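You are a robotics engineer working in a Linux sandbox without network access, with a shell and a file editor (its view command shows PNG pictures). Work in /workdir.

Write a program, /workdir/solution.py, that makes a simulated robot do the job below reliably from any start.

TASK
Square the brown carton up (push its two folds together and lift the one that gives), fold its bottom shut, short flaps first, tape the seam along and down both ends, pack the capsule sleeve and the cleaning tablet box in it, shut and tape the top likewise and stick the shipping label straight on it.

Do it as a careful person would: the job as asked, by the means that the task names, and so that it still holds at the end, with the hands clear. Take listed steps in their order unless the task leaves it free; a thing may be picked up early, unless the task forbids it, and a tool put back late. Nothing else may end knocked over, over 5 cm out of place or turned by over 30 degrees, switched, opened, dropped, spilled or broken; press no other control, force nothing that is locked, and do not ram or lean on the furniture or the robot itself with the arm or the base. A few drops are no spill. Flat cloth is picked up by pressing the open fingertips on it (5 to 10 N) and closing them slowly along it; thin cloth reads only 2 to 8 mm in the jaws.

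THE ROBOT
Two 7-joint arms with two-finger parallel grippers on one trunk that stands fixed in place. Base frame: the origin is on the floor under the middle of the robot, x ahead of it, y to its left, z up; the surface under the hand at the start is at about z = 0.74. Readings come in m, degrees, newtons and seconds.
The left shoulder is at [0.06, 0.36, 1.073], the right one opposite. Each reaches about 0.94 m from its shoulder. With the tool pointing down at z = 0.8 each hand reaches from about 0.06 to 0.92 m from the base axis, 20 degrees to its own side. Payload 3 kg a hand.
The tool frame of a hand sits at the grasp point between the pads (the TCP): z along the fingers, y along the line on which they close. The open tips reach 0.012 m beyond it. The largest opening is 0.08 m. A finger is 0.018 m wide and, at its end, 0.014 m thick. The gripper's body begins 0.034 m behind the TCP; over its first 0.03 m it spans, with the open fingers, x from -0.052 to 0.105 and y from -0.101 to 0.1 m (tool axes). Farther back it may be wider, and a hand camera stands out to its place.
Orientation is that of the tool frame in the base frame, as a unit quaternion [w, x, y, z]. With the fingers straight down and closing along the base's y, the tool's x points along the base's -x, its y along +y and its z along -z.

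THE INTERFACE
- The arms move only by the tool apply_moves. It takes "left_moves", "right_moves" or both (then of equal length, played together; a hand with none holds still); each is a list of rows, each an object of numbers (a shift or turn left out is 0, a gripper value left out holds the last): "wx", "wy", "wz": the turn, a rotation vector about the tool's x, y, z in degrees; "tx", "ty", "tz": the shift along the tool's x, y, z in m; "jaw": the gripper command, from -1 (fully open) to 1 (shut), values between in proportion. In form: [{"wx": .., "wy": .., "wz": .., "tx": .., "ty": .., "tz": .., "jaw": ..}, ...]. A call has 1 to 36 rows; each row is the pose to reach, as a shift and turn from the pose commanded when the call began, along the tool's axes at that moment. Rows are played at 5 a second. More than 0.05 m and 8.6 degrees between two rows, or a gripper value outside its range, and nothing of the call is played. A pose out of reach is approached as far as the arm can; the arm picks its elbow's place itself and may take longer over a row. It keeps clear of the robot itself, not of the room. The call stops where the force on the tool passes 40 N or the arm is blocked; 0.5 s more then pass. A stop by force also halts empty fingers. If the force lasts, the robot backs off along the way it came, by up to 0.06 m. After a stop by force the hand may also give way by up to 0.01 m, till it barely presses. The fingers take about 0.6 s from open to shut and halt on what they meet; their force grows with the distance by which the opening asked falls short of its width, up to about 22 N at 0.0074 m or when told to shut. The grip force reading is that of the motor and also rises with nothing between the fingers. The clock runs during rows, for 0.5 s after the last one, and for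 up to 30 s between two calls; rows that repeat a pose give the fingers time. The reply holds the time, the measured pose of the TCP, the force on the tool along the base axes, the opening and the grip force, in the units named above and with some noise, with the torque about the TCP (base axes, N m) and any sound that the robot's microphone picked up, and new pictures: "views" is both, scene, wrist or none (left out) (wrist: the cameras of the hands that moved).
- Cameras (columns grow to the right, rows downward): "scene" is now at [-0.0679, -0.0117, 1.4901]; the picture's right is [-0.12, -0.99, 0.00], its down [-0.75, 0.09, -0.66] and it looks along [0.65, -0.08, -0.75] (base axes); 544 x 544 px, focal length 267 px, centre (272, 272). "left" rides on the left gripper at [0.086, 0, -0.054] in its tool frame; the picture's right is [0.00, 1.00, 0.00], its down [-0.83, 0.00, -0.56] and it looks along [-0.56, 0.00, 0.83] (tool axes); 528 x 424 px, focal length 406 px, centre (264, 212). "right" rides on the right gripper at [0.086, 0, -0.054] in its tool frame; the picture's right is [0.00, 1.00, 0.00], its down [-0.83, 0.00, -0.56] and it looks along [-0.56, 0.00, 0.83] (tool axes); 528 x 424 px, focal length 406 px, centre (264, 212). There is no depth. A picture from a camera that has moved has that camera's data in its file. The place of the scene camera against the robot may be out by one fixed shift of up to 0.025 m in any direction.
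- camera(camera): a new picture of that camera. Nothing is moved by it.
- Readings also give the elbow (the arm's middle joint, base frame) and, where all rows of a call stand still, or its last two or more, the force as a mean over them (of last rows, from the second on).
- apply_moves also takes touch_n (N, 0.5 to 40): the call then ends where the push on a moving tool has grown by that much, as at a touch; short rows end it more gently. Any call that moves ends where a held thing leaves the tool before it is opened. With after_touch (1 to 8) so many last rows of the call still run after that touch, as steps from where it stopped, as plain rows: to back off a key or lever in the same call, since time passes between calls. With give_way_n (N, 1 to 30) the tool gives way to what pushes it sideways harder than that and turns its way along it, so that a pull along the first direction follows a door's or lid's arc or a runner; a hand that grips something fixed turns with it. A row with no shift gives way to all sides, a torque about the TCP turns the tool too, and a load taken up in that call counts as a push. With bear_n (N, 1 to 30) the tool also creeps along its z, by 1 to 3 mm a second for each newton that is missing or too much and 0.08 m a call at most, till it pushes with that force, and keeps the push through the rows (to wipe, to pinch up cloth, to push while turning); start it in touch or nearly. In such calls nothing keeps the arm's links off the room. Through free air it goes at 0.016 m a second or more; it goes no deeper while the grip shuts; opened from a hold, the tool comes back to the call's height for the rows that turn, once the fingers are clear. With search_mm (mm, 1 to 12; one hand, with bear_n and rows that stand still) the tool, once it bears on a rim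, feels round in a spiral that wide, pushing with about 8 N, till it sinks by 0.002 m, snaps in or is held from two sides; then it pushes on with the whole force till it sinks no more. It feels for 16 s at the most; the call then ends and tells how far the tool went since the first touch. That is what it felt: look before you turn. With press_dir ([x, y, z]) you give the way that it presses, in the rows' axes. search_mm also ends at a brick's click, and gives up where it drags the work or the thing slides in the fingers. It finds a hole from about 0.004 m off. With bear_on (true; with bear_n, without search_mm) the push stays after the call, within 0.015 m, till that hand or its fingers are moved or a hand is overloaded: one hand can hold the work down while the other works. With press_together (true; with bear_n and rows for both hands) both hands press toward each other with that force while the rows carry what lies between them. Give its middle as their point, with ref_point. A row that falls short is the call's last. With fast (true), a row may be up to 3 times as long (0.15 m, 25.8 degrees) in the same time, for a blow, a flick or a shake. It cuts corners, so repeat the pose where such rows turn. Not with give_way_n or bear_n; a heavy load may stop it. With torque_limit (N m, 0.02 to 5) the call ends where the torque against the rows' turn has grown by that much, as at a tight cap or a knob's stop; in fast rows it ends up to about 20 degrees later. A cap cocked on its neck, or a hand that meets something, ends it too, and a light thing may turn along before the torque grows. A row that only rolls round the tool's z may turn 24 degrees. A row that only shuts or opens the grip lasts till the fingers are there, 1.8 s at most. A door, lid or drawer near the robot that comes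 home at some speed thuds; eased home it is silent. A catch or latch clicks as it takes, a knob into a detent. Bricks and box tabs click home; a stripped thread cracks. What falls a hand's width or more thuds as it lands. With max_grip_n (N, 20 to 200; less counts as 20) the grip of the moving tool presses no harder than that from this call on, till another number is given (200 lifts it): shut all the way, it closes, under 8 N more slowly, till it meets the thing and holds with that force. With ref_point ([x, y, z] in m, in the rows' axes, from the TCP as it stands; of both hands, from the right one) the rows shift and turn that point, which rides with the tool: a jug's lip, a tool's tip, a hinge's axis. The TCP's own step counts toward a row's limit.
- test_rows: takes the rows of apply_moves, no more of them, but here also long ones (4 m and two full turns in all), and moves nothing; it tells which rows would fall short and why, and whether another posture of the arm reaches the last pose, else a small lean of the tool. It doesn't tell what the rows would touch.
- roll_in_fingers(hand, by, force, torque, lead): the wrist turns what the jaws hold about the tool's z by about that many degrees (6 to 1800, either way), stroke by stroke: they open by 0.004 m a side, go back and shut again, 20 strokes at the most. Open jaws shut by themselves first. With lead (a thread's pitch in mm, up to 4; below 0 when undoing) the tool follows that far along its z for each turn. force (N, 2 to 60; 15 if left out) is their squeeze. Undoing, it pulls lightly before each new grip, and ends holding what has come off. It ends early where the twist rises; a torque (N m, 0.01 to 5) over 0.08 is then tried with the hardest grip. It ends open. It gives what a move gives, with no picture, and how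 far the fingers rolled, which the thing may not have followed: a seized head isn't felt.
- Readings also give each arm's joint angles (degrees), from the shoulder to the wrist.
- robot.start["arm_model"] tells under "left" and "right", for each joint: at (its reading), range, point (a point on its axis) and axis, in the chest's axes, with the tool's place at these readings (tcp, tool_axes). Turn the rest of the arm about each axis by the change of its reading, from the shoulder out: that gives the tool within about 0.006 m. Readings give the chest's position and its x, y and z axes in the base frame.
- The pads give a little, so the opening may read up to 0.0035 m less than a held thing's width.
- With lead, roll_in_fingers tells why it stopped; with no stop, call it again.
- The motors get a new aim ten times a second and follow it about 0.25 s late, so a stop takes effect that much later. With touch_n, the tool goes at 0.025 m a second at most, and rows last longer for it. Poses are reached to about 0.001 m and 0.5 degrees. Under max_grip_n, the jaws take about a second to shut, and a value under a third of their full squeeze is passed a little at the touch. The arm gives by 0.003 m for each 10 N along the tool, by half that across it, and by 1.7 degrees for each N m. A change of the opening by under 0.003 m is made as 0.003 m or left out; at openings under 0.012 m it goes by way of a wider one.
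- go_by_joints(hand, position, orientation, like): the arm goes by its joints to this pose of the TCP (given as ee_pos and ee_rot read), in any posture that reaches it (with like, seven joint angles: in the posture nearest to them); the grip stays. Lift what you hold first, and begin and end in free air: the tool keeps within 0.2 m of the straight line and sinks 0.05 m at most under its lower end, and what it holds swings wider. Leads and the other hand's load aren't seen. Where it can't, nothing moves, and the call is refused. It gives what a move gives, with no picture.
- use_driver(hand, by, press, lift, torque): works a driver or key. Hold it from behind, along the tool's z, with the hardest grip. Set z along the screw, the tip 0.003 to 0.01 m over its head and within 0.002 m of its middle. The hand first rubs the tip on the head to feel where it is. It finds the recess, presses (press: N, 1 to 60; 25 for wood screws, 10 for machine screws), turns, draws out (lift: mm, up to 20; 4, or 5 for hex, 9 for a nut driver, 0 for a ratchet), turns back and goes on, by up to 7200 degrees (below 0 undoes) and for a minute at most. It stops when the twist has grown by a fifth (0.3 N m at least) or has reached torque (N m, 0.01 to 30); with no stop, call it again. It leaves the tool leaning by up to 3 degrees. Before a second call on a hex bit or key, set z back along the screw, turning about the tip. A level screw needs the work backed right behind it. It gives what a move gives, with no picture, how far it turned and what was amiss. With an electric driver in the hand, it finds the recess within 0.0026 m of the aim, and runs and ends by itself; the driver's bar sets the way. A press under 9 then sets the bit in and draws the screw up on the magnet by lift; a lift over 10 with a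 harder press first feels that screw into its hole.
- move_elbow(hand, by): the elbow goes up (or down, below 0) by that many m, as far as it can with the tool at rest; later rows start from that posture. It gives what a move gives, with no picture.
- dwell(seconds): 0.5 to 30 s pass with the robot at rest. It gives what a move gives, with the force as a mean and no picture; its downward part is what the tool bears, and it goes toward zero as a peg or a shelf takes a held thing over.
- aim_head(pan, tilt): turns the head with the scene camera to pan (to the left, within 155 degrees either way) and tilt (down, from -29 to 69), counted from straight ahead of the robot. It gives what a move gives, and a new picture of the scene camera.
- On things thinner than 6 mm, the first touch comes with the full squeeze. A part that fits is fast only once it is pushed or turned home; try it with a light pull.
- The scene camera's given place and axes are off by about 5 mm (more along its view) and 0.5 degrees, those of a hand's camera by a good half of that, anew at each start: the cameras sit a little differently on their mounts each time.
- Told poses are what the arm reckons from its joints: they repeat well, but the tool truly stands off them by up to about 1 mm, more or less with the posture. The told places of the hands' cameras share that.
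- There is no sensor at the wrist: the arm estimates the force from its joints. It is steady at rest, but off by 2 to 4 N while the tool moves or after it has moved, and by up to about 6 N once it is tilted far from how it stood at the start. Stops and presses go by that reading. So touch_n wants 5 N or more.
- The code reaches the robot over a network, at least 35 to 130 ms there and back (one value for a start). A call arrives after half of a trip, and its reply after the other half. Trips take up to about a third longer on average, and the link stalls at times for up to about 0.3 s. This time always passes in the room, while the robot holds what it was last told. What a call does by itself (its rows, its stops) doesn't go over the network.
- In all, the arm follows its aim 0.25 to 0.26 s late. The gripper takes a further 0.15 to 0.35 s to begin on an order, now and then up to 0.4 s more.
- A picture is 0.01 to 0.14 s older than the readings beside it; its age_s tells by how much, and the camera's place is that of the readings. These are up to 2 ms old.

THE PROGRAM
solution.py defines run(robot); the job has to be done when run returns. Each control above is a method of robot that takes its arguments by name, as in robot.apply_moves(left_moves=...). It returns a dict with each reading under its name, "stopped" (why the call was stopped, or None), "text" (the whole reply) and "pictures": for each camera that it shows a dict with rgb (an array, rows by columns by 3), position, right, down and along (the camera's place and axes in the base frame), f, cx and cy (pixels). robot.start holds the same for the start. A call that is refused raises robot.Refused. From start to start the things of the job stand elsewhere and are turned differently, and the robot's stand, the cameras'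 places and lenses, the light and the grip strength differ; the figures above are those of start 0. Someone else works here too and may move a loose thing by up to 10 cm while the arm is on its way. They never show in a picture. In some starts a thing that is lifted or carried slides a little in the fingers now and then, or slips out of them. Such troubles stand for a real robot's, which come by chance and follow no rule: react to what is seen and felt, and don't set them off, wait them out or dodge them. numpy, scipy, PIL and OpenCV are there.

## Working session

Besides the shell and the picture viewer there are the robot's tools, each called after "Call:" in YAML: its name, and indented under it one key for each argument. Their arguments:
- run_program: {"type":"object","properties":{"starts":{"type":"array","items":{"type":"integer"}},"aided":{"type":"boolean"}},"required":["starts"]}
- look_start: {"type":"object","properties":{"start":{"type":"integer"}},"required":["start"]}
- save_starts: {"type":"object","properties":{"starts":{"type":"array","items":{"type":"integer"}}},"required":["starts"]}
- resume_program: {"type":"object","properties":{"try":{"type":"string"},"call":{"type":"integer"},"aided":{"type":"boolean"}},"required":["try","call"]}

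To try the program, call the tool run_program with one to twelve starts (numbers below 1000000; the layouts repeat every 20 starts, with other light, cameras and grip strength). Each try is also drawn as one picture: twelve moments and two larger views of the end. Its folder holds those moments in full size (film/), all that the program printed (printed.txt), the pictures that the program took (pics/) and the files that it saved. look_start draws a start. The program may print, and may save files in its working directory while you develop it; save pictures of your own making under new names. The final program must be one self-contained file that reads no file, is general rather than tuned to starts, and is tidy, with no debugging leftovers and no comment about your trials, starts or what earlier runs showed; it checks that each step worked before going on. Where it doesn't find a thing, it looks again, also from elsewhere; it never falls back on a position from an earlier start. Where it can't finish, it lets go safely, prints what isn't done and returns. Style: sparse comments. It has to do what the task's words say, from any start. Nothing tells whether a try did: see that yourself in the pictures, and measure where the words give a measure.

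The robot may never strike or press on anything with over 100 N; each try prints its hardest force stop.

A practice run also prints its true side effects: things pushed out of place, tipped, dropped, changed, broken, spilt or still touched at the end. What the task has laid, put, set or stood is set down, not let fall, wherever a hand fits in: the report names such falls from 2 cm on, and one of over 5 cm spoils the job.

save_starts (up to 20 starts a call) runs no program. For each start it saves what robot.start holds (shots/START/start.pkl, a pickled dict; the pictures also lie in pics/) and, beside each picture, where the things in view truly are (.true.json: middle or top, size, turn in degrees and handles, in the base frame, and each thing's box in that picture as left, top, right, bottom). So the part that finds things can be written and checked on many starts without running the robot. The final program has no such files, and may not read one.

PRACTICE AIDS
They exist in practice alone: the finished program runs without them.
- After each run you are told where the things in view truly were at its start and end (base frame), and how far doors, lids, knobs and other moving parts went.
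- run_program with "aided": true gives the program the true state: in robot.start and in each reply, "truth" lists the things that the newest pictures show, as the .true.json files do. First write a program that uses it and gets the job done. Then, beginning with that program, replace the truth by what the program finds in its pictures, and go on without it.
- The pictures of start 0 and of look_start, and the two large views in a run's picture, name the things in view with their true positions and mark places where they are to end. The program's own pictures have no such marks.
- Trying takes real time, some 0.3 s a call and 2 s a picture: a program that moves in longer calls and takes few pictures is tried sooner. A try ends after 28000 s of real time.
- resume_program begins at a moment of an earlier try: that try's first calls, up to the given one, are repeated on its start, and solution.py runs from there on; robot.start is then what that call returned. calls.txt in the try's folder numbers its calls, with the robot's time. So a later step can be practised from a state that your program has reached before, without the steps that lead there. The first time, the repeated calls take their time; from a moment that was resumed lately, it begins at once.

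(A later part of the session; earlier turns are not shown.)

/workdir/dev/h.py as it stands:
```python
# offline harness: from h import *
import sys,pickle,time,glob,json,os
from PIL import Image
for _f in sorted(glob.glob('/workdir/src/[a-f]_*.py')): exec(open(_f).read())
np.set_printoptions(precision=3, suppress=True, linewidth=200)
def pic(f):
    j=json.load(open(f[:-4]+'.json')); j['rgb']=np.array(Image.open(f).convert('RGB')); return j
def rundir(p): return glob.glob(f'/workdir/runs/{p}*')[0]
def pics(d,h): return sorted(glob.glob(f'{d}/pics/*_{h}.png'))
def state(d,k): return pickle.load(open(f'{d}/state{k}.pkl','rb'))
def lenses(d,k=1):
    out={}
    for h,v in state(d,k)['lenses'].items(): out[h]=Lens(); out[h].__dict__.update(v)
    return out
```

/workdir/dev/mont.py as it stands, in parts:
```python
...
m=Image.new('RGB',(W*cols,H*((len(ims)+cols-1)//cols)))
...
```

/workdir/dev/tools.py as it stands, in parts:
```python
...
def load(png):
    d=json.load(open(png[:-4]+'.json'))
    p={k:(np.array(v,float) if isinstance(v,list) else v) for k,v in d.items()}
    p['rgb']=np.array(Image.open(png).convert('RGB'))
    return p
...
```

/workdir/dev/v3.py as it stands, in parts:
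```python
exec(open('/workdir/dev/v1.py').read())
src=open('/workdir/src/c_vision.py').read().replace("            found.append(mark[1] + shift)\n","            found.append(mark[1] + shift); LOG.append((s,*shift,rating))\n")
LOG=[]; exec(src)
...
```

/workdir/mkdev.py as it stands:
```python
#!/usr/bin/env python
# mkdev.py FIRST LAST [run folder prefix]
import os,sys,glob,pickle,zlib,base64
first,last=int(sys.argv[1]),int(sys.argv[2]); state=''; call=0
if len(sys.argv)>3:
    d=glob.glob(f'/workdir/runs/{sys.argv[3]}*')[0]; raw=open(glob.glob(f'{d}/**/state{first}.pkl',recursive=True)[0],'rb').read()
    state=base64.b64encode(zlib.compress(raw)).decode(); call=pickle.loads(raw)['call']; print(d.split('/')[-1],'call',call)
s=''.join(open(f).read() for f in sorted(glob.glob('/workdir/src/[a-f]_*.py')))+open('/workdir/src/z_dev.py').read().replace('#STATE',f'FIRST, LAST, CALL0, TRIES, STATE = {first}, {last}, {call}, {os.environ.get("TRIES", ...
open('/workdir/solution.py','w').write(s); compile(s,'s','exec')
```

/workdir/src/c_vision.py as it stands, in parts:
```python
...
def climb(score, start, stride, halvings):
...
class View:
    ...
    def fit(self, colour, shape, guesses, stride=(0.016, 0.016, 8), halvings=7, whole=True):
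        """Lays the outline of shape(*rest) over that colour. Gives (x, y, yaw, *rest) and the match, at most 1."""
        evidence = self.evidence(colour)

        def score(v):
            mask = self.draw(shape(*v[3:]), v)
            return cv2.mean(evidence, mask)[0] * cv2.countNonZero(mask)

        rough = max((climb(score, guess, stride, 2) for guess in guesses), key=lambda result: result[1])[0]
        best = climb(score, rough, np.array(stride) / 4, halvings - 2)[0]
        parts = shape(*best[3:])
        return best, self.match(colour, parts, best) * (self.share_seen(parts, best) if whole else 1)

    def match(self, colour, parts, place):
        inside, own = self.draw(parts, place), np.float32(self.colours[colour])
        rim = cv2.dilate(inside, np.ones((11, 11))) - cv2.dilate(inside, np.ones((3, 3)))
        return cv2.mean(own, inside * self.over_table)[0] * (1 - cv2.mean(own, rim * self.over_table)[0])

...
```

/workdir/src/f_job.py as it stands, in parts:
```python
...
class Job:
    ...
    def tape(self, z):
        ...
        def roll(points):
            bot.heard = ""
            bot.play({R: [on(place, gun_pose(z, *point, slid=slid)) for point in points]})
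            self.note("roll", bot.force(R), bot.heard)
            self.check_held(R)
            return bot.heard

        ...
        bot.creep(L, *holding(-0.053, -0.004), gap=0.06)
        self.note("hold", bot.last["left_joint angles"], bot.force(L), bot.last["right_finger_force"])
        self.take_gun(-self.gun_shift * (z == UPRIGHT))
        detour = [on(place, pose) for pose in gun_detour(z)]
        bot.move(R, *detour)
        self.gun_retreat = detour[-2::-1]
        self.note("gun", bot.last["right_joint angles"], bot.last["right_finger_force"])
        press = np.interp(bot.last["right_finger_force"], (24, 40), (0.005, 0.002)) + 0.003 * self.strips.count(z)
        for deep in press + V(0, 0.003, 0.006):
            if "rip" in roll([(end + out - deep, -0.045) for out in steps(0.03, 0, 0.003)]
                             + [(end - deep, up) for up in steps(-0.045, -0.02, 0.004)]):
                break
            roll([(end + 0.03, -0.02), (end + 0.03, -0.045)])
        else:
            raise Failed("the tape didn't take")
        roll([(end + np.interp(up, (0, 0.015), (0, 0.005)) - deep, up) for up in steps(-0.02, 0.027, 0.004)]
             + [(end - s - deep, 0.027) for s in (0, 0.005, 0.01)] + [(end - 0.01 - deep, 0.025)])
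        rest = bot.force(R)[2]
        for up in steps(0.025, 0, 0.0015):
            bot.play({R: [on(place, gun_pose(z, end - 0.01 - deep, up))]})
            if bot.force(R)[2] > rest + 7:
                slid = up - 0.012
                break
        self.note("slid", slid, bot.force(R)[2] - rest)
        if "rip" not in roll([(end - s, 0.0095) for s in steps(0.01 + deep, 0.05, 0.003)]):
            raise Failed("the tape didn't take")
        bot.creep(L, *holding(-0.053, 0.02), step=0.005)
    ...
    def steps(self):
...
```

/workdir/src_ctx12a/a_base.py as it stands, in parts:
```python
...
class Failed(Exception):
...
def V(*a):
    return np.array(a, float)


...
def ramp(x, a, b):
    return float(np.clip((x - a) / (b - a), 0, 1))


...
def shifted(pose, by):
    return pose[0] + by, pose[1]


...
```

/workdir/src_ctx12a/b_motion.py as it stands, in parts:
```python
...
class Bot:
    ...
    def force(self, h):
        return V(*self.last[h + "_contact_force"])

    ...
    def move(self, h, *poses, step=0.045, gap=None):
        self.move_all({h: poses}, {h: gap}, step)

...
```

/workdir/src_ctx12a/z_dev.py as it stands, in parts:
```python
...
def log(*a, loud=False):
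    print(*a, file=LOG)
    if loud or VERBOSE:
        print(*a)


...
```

```bash
cd /workdir && python - <<'E'
p='src/c_vision.py'; s=open(p).read()
s=s.replace('''        rough = max((climb(score, guess, stride, 2) for guess in guesses), key=lambda result: result[1])[0]
''','''        results = [climb(score, guess, stride, 2) for guess in guesses]
        rough = max(results, key=lambda result: result[1] * (1.012 if result is results[0] else 1))[0]
''').replace('''Gives (x, y, yaw, *rest) and the match, at most 1."""''','''Gives (x, y, yaw, *rest) and the match. Near ties go to the first guess."""''')
open(p,'w').write(s)
E
sed -n '/^6 tape/,/^7 lay/p;/^14 tape/,/^15 stick/p' runs/114_start413/log.txt | grep -v -E "^  J|^\[" | cut -c1-130; cd dev; python - <<'E'
from h import *
A=[c for c in pickle.load(open('/workdir/dev/cases.pkl','rb')) if c[2]=='tail' and '413' in c[0]]
os.system('python mont.py /tmp/m.png 4 0.7 '+' '.join(c[3] for c in A))
E
```

```text
6 tape the bottom t324 c117
  tap 0.343 -0.493 [16.4] m0.82 err -1 -1 0.4 
  confirm car [-3 -6 1] 0.7789
  hold [ 88 27 -31 119 34 11 -15] [ 0 -3 10] 0.2000
  confirm tap [2 0 0] 0.7551
  gun [ 24 46 14 67 35 126 50] 21.0000
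  roll [-5 4 -7] heard: rip
  roll [-5 2 -4] heard: rip
  slid -0.0017 7.9000
  roll [-5 3 7] heard: rip, rip
  roll [-4 4 1] heard: rip, rip, rip, rip
  roll [-5 -4 -7] heard: rip
  SLID 155 gun [-36.  17.  12.] [-39.  14.  11.] 86.0 90
  roll [-4 -1 -5] heard: rip
  roll [-4 2 -7] heard: snap
  SLID 159 gun [-39.  14.  11.] [-39.  17.  13.] 16.0 0
  car 0.446 -0.125 [-1.5 90.  90. ] m0.93 err 2 1 -0.1 bb90 bw93 lb91 lt-0 lw87
  tails [0.462 0.407]
7 lay the carton on its si t437 c171
14 tape the top t739 c268
  tap 0.346 -0.492 [16.4] m0.83 err -1 -0 0.4 
  confirm car [ 0 0 -2] 0.8244
  hold [ 82 36 -23 116 42  5 -19] [-1 -1 9] 0.1000
  confirm tap [2 0 0] 0.7803
  gun [ 19 52 23 69 26 120 48] 20.9000
  roll [-4 4 -8] heard: rip
  roll [-4 2 -4] 
  slid -0.0017 8.4000
  roll [-5 5 8] heard: rip, rip, rip
  roll [-5 2 0] heard: rip, rip, rip, rip
  roll [-4 -6 -6] heard: rip
  roll [-5 -3 -3] heard: rip, rip, snap, rip
  roll [-4 2 -6] heard: snap
  car 0.448 -0.129 [ 0.2 90.  90. ] m0.96 err -0 -0 0.4 bb90 bt90 bw90 lb90 lt90 lw90
  tails [0.015 0.218]
  TROUBLE c324 ['see_tape']
  car 0.448 -0.129 [ 0.2 85.  97. ] m0.95 err -0 -0 0.4 bt90 bw90 lt90 lw90
  tap 0.349 -0.493 [16.6] m0.83 err -1 -1 0.6 
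  confirm car [-0.75 -0.75 -0.375] 0.9600
  hold [ 78 35 -20 117 34  4 -14] [-1 0 8] 0.1000
  confirm tap [0.75 0.  0. ] 0.7993
  gun [ 12 56 35 68 19 118 53] 21.2000
  roll [-6 4 -7] heard: rip
  roll [-5 2 -4] 
  slid -0.0032 11.3000
  roll [-5 4 8] heard: rip, rip
  roll [-4 2 -2] heard: rip, rip, rip, rip
  SLID 373 gun [-36.  17.  12.] [-38.  12.  11.] 89.0 91
  roll [-5 -6 -5] heard: rip
  roll [-5 -3 -4] heard: rip, snap, rip
  roll [-4 2 -6] heard: snap
  SLID 376 gun [-38.  12.  11.] [-38.  17.  12.] 89.0 90
  car 0.449 -0.129 [-0.  90.  83.2] m0.96 err 0 1 0.2 bt90 bw90 lt90 lw90
  tails [0.009 0.224]
  TROUBLE c392 ['see_tape']
  car 0.449 -0.130 [ 0.1 85.  82.8] m0.95 err 0 0 0.3 bt90 bw90 lt90 lw90
  tap 0.351 -0.493 [16.8] m0.84 err -2 -1 -0.2 
  confirm car [-2 2 0] 0.9585
  hold [ 79 35 -20 116 36  4 -16] [-2 0 6] 0.1000
  confirm tap [2 0 0] 0.7800
  gun [ 21 52 19 68 28 121 46] 20.9000
  SLID 422 gun [-37.  17.  12.] [-35.  21.  11.] 84.0 90
  roll [-5 4 -7] heard: rip, rip
  SLID 423 gun [-35.  21.  11.] [-38.  17.  11.] -92.0 90
  roll [-5 3 -4] heard: rip
  slid -0.0032 9.1000
  roll [-5 3 6] heard: rip, rip
  roll [-4 3 0] heard: rip, rip, rip, rip
  SLID 441 gun [-38.  17.  11.] [-40.  12.  11.] 89.0 92
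  roll [-4 -5 -6] heard: rip
  roll [-5 -4 -4] heard: rip, snap, rip
  roll [-4 2 -6] heard: snap
  SLID 444 gun [-40.  12.  11.] [-39.  17.  11.] 88.0 89
  car 0.450 -0.130 [ 0.1 90.  83. ] m0.96 err 0 1 0.3 bt90 bw90 lt90 lw90
  tails [0.425 0.219]
15 stick the label on t1115 c458
```

View /tmp/m.png

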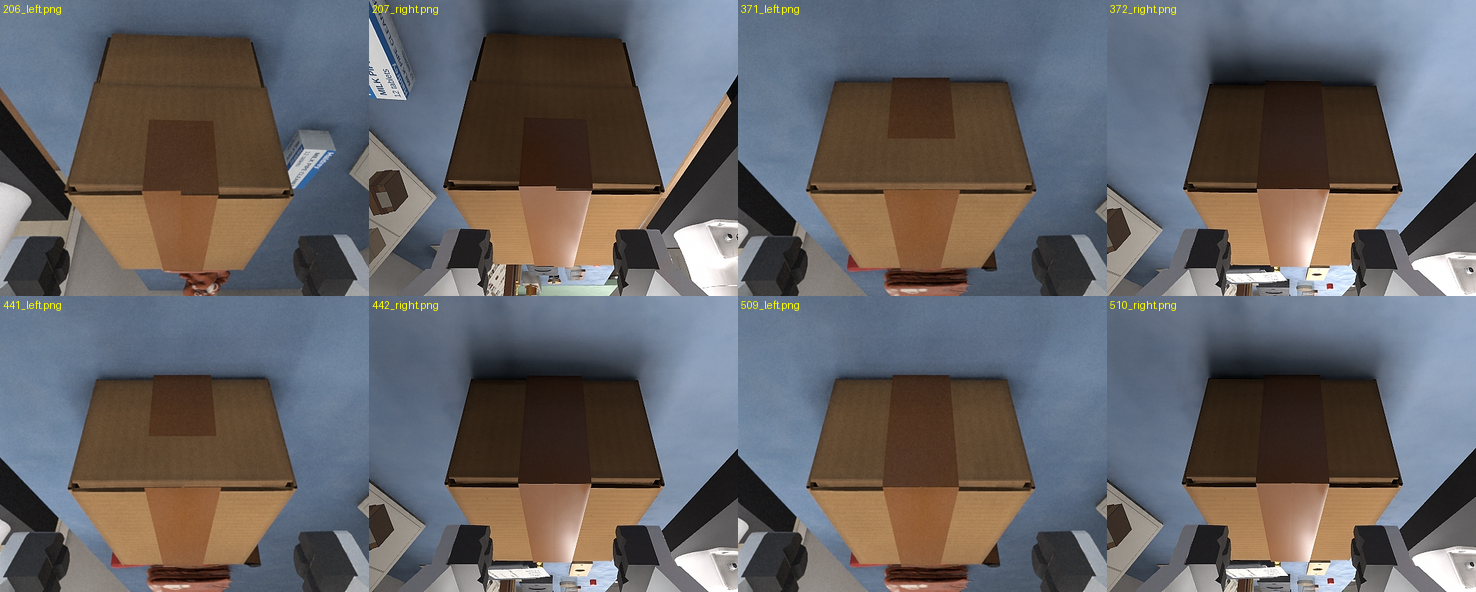

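```bash
cd /workdir && python - <<'E'
import glob,re
for d in sorted(glob.glob('runs/10[67]_start*')+glob.glob('runs/114_start*')):
    L=open(d+'/log.txt').read().split('\n')
    for i,l in enumerate(L):
        if l.startswith('  gun '):
            rolls=[];t='';mv=''
            for m in L[i+1:]:
                if m.startswith('  roll'): rolls.append(m.split('[')[1].split(']')[0].split()[1]+':'+''.join(w[0] for w in re.findall('rip|snap',m)))
                if m.startswith('  MOVED'): mv='moved@%d'%len(rolls)
                if m.startswith('  slid'): rolls.append('('+m.split()[1]+')')
                if m.startswith('  car '): c=m.split()[1:3]
                if m.startswith('  tails') or 'TROUBLE' in m: t=m; break
            b=[m for m in L[:i] if m.startswith('  car ')][-1]; h=[m for m in L[:i] if m.startswith('  hold')][-1]
            print(d[-3:],l.split()[-1][:4],'err',b.split('err')[1].split()[1],'hold',h.split('[')[2].split(']')[0].split()[2],*rolls,t[8:],mv,'dxy %.0f %.0f'%tuple(1000*(float(x)-float(y)) for x,y in zip(c,b.split()[1:3])))
E
```

```text
215 41.6 err -0 hold 11 6:rr -3:r (-0.0002) -1:rrr 1:rrrr -11:r -9:rr -2:s [0.528 0.513]  dxy 1 3
215 42.3 err -1 hold 10 3:rr -3:rr (-0.0017) 0:rr 0:rrrr -6:r -6:rr 0:s [0.454 0.394]  dxy 2 7
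216 33.3 err -0 hold 11 1:r -2:r (-0.0032) -1:rrr -2:rrrr -12:r -13:rr -4:s [0.444 0.3 ]  dxy 0 0
216 32.6 err -1 hold 10 1:r -4:rr (-0.0046) 0:rrr -3:rrrr -8:r -10:rr -2:s [0.453 0.262]  dxy 2 -14
218 23.1 err 4 hold 8 5:r 1: (-0.0002) 4:rr 4:rrrr -4:r -2:r 4:s [0.063 0.24 ]  dxy 1 0
218 23.8 err 4 hold 6 5:r 2: (-0.0017) 4:rr 3:rrrr -4:r -2:r 5:s [0.059 0.231]  dxy 1 -1
218 23.3 err 2 hold 7 6:rr 1:r (-0.0002) 5:rrr 2:rrrr -6:r -2:rr 3:s [0.481 0.285]  dxy 2 5
301 33.8 err 1 hold 12 4:rr 0:r (-0.0017) 2:rrr 2:rrrr -9:r -10:rr 0:s [0.544 0.262]  dxy 0 0
301 34.1 err -2 hold 11 4:rr 0:rr (-0.0017) 2:rrr 0:rrrr -7:r -7:rr -1:s [0.546 0.292]  dxy 1 6
307 23.9 err 1 hold 9 6:rr 2:rr (-0.0002) 4:rr 6:rrrr -4:r -2:rr 4:s [0.602 0.271]  dxy 2 2
307 24.0 err -1 hold 10 6:rr 2:r (-0.0017) 3:rrr 4:rrrr -4:r -2:rrsr 2:s [0.49 0.342]  dxy -3 4
315 26.3 err 2 hold 9 5:rr 0:r (-0.0017) 1:rrr 2:rrrr -6:r -7:r 0:s [0.42 0.409]  dxy -1 -1
315 25.8 err -0 hold 7 6:rr 2:r (-0.0032) 3:rr 1:rrrr -6:r -5:rr 0:srs [0.388 0.35 ]  dxy 2 5
319 26.2 err 1 hold 9 7:rr 4:r (0.0027) 4:rr 6:rrrr -5:r -3:rr 6:s [0.54 0.343]  dxy 0 1
319 26.0 err -1 hold 9 7:rr 3:r (-0.0002) 4:rr 7:rrrr -4:r -2:rrsr 3:s [0.513 0.314]  dxy 0 2
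405 26.5 err 2 hold 9 3:rr 0:r (-0.0002) 0:rr -2:rrrr -10:r -7:rr 0:s [0.455 0.467]  dxy 1 2
405 27.6 err 0 hold 8 3:rr -1:r (-0.0017) 0:rr -2:rrrr -5:r -6:rr -1:s [0.415 0.544] moved@8 dxy -5 -11
406 26.5 err 2 hold 8 5:rr 1:r (-0.0002) 3:rr 2:rrrr -6:r -6:rr 0:s [0.471 0.375]  dxy 1 3
406 26.4 err 1 hold 7 5:rr 2:r (-0.0017) 4:rr 3:rrrr -6:r -5:rr 0:s [0.424 0.311] moved@8 dxy -6 -10
409 30.4 err 1 hold 9 5:rr 1:r (-0.0002) 2:rr 2:rrrr -8:r -7:rr 2:s [0.393 0.354]  dxy 1 1
409 30.7 err -1 hold 8 8:rr 1:rr (-0.0017) 2:rrr 2:rrrr -5:r -6:rr 1:s [0.417 0.209]  dxy 1 6
410 38.8 err 0 hold 9 7:rr 3:r (-0.0017) 4:rrr 3:rrrr -11:r -8:rr 3:s [0.383 0.275]  dxy 0 2
410 38.3 err -0 hold 9 7:rr 2:rr (-0.0032) 4:rr 4:rrrr -6:r -5:rr 1:s [0.352 0.263]  dxy 2 6
411 22.7 err -0 hold 9 1:rr -1:r (-0.0017) 0:rr -2:rrrr -10:r -9:rr -1:s [0.555 0.294]  dxy 1 3
411 22.8 err -1 hold 8 2:rr 0:r (-0.0017) 2:rr -1:rrrr -8:r -6:rrsr -1:s [0.505 0.343]  dxy 1 2
413 21.0 err 2 hold 10 4:r 2:r (-0.0017) 3:rr 4:rrrr -4:r -1:r 2:s [0.462 0.407]  dxy 1 4
413 20.9 err 0 hold 9 4:r 2: (-0.0017) 5:rrr 2:rrrr -6:r -3:rrsr 2:s [0.015 0.218]  dxy 1 2
413 21.2 err -0 hold 8 4:r 2: (-0.0032) 4:rr 2:rrrr -6:r -3:rsr 2:s [0.009 0.224]  dxy 1 0
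413 20.9 err 0 hold 6 4:rr 3:r (-0.0032) 3:rr 3:rrrr -5:r -4:rsr 2:s [0.425 0.219]  dxy 1 0
414 33.7 err 2 hold 9 6:rr 0:r (-0.0002) 2:rrr 2:rrrr -8:r -7:rr 1:s [0.441 0.307]  dxy 2 3
414 34.3 err 1 hold 8 6:rr 0:rr (-0.0017) 3:rr 2:rrrr -5:r -4:rr 0:s [0.423 0.257] moved@8 dxy -8 -6
```

```bash
cd /workdir && python - <<'E'
p='src/f_job.py'; s=open(p).read()
old=s[s.index("        for deep in press + V(0, 0.003, 0.006):"):s.index("        rest = bot.force(R)[2]\n        for up in steps(0.025")]
new='''        for deep in press + V(0, 0.003, 0.006, 0.009):
            rise = [(end - deep - LEAN * press * ramp(up, -0.045, 0) + 0.005 * ramp(up, 0, 0.015), up) for up in steps(-0.045, 0.027, 0.0036)]
            if "rip" in roll([(end + out - deep, -0.045) for out in steps(0.03, 0, 0.003)] + rise[:7]) and "rip" in roll(rise[7:]):
                break
            bot.move(R, shifted(bot.aim[R], 0.04 * Y), detour[-1], step=0.01)
        else:
            raise Failed("the tape didn't take")
        roll([(end - s - deep, 0.027) for s in (0.005, 0.01)] + [(end - 0.01 - deep, 0.025)])
'''
s=s.replace(old,new); open(p,'w').write(s)
E
cat x.sh; echo "LEAN = 0.0" > dev/e1.py; ./x.sh dev/e1.py 14 15 114_start413; ./mkdev.py 14 15 114_start413 >/dev/null; ./x.sh dev/e1.py 14 15 114_start413
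```

```text
#!/bin/bash
# x.sh file [FIRST prefix]: dev build + experiment file (redefines run or Job methods)
/workdir/mkdev.py ${2:-0} ${3:-17} $4 && cat $1 >> /workdir/solution.py && python -m py_compile /workdir/solution.py
114_start413 call 268
114_start413 call 268
```

```bash
cd /workdir && ls && wc -l src/*.py && grep -n "LEAN" -r src dev/e1.py solution.py && cat x.sh && cat dev/e1.py
```

```text
__pycache__
b.sh
dev
log.txt
mk.sh
mkdev.py
mkfinal.py
pics
runs
shots
solution.py
src
src_ctx10a
src_ctx11a
src_ctx12a
src_ctx9a
start0
x.sh
   94 src/a_base.py
  208 src/b_motion.py
  262 src/c_vision.py
  158 src/d_poses.py
  237 src/e_plan.py
  497 src/f_job.py
    9 src/g_run.py
  166 src/z_dev.py
 1631 total
src/f_job.py:336:            rise = [(end - deep - LEAN * press * ramp(up, -0.045, 0) + 0.005 * ramp(up, 0, 0.015), up) for up in steps(-0.045, 0.027, 0.0036)]
dev/e1.py:1:LEAN = 0.0
solution.py:1295:            rise = [(end - deep - LEAN * press * ramp(up, -0.045, 0) + 0.005 * ramp(up, 0, 0.015), up) for up in steps(-0.045, 0.027, 0.0036)]
solution.py:1623:LEAN = 0.0
#!/bin/bash
# x.sh file [FIRST prefix]: dev build + experiment file (redefines run or Job methods)
/workdir/mkdev.py ${2:-0} ${3:-17} $4 && cat $1 >> /workdir/solution.py && python -m py_compile /workdir/solution.py
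LEAN = 0.0
```

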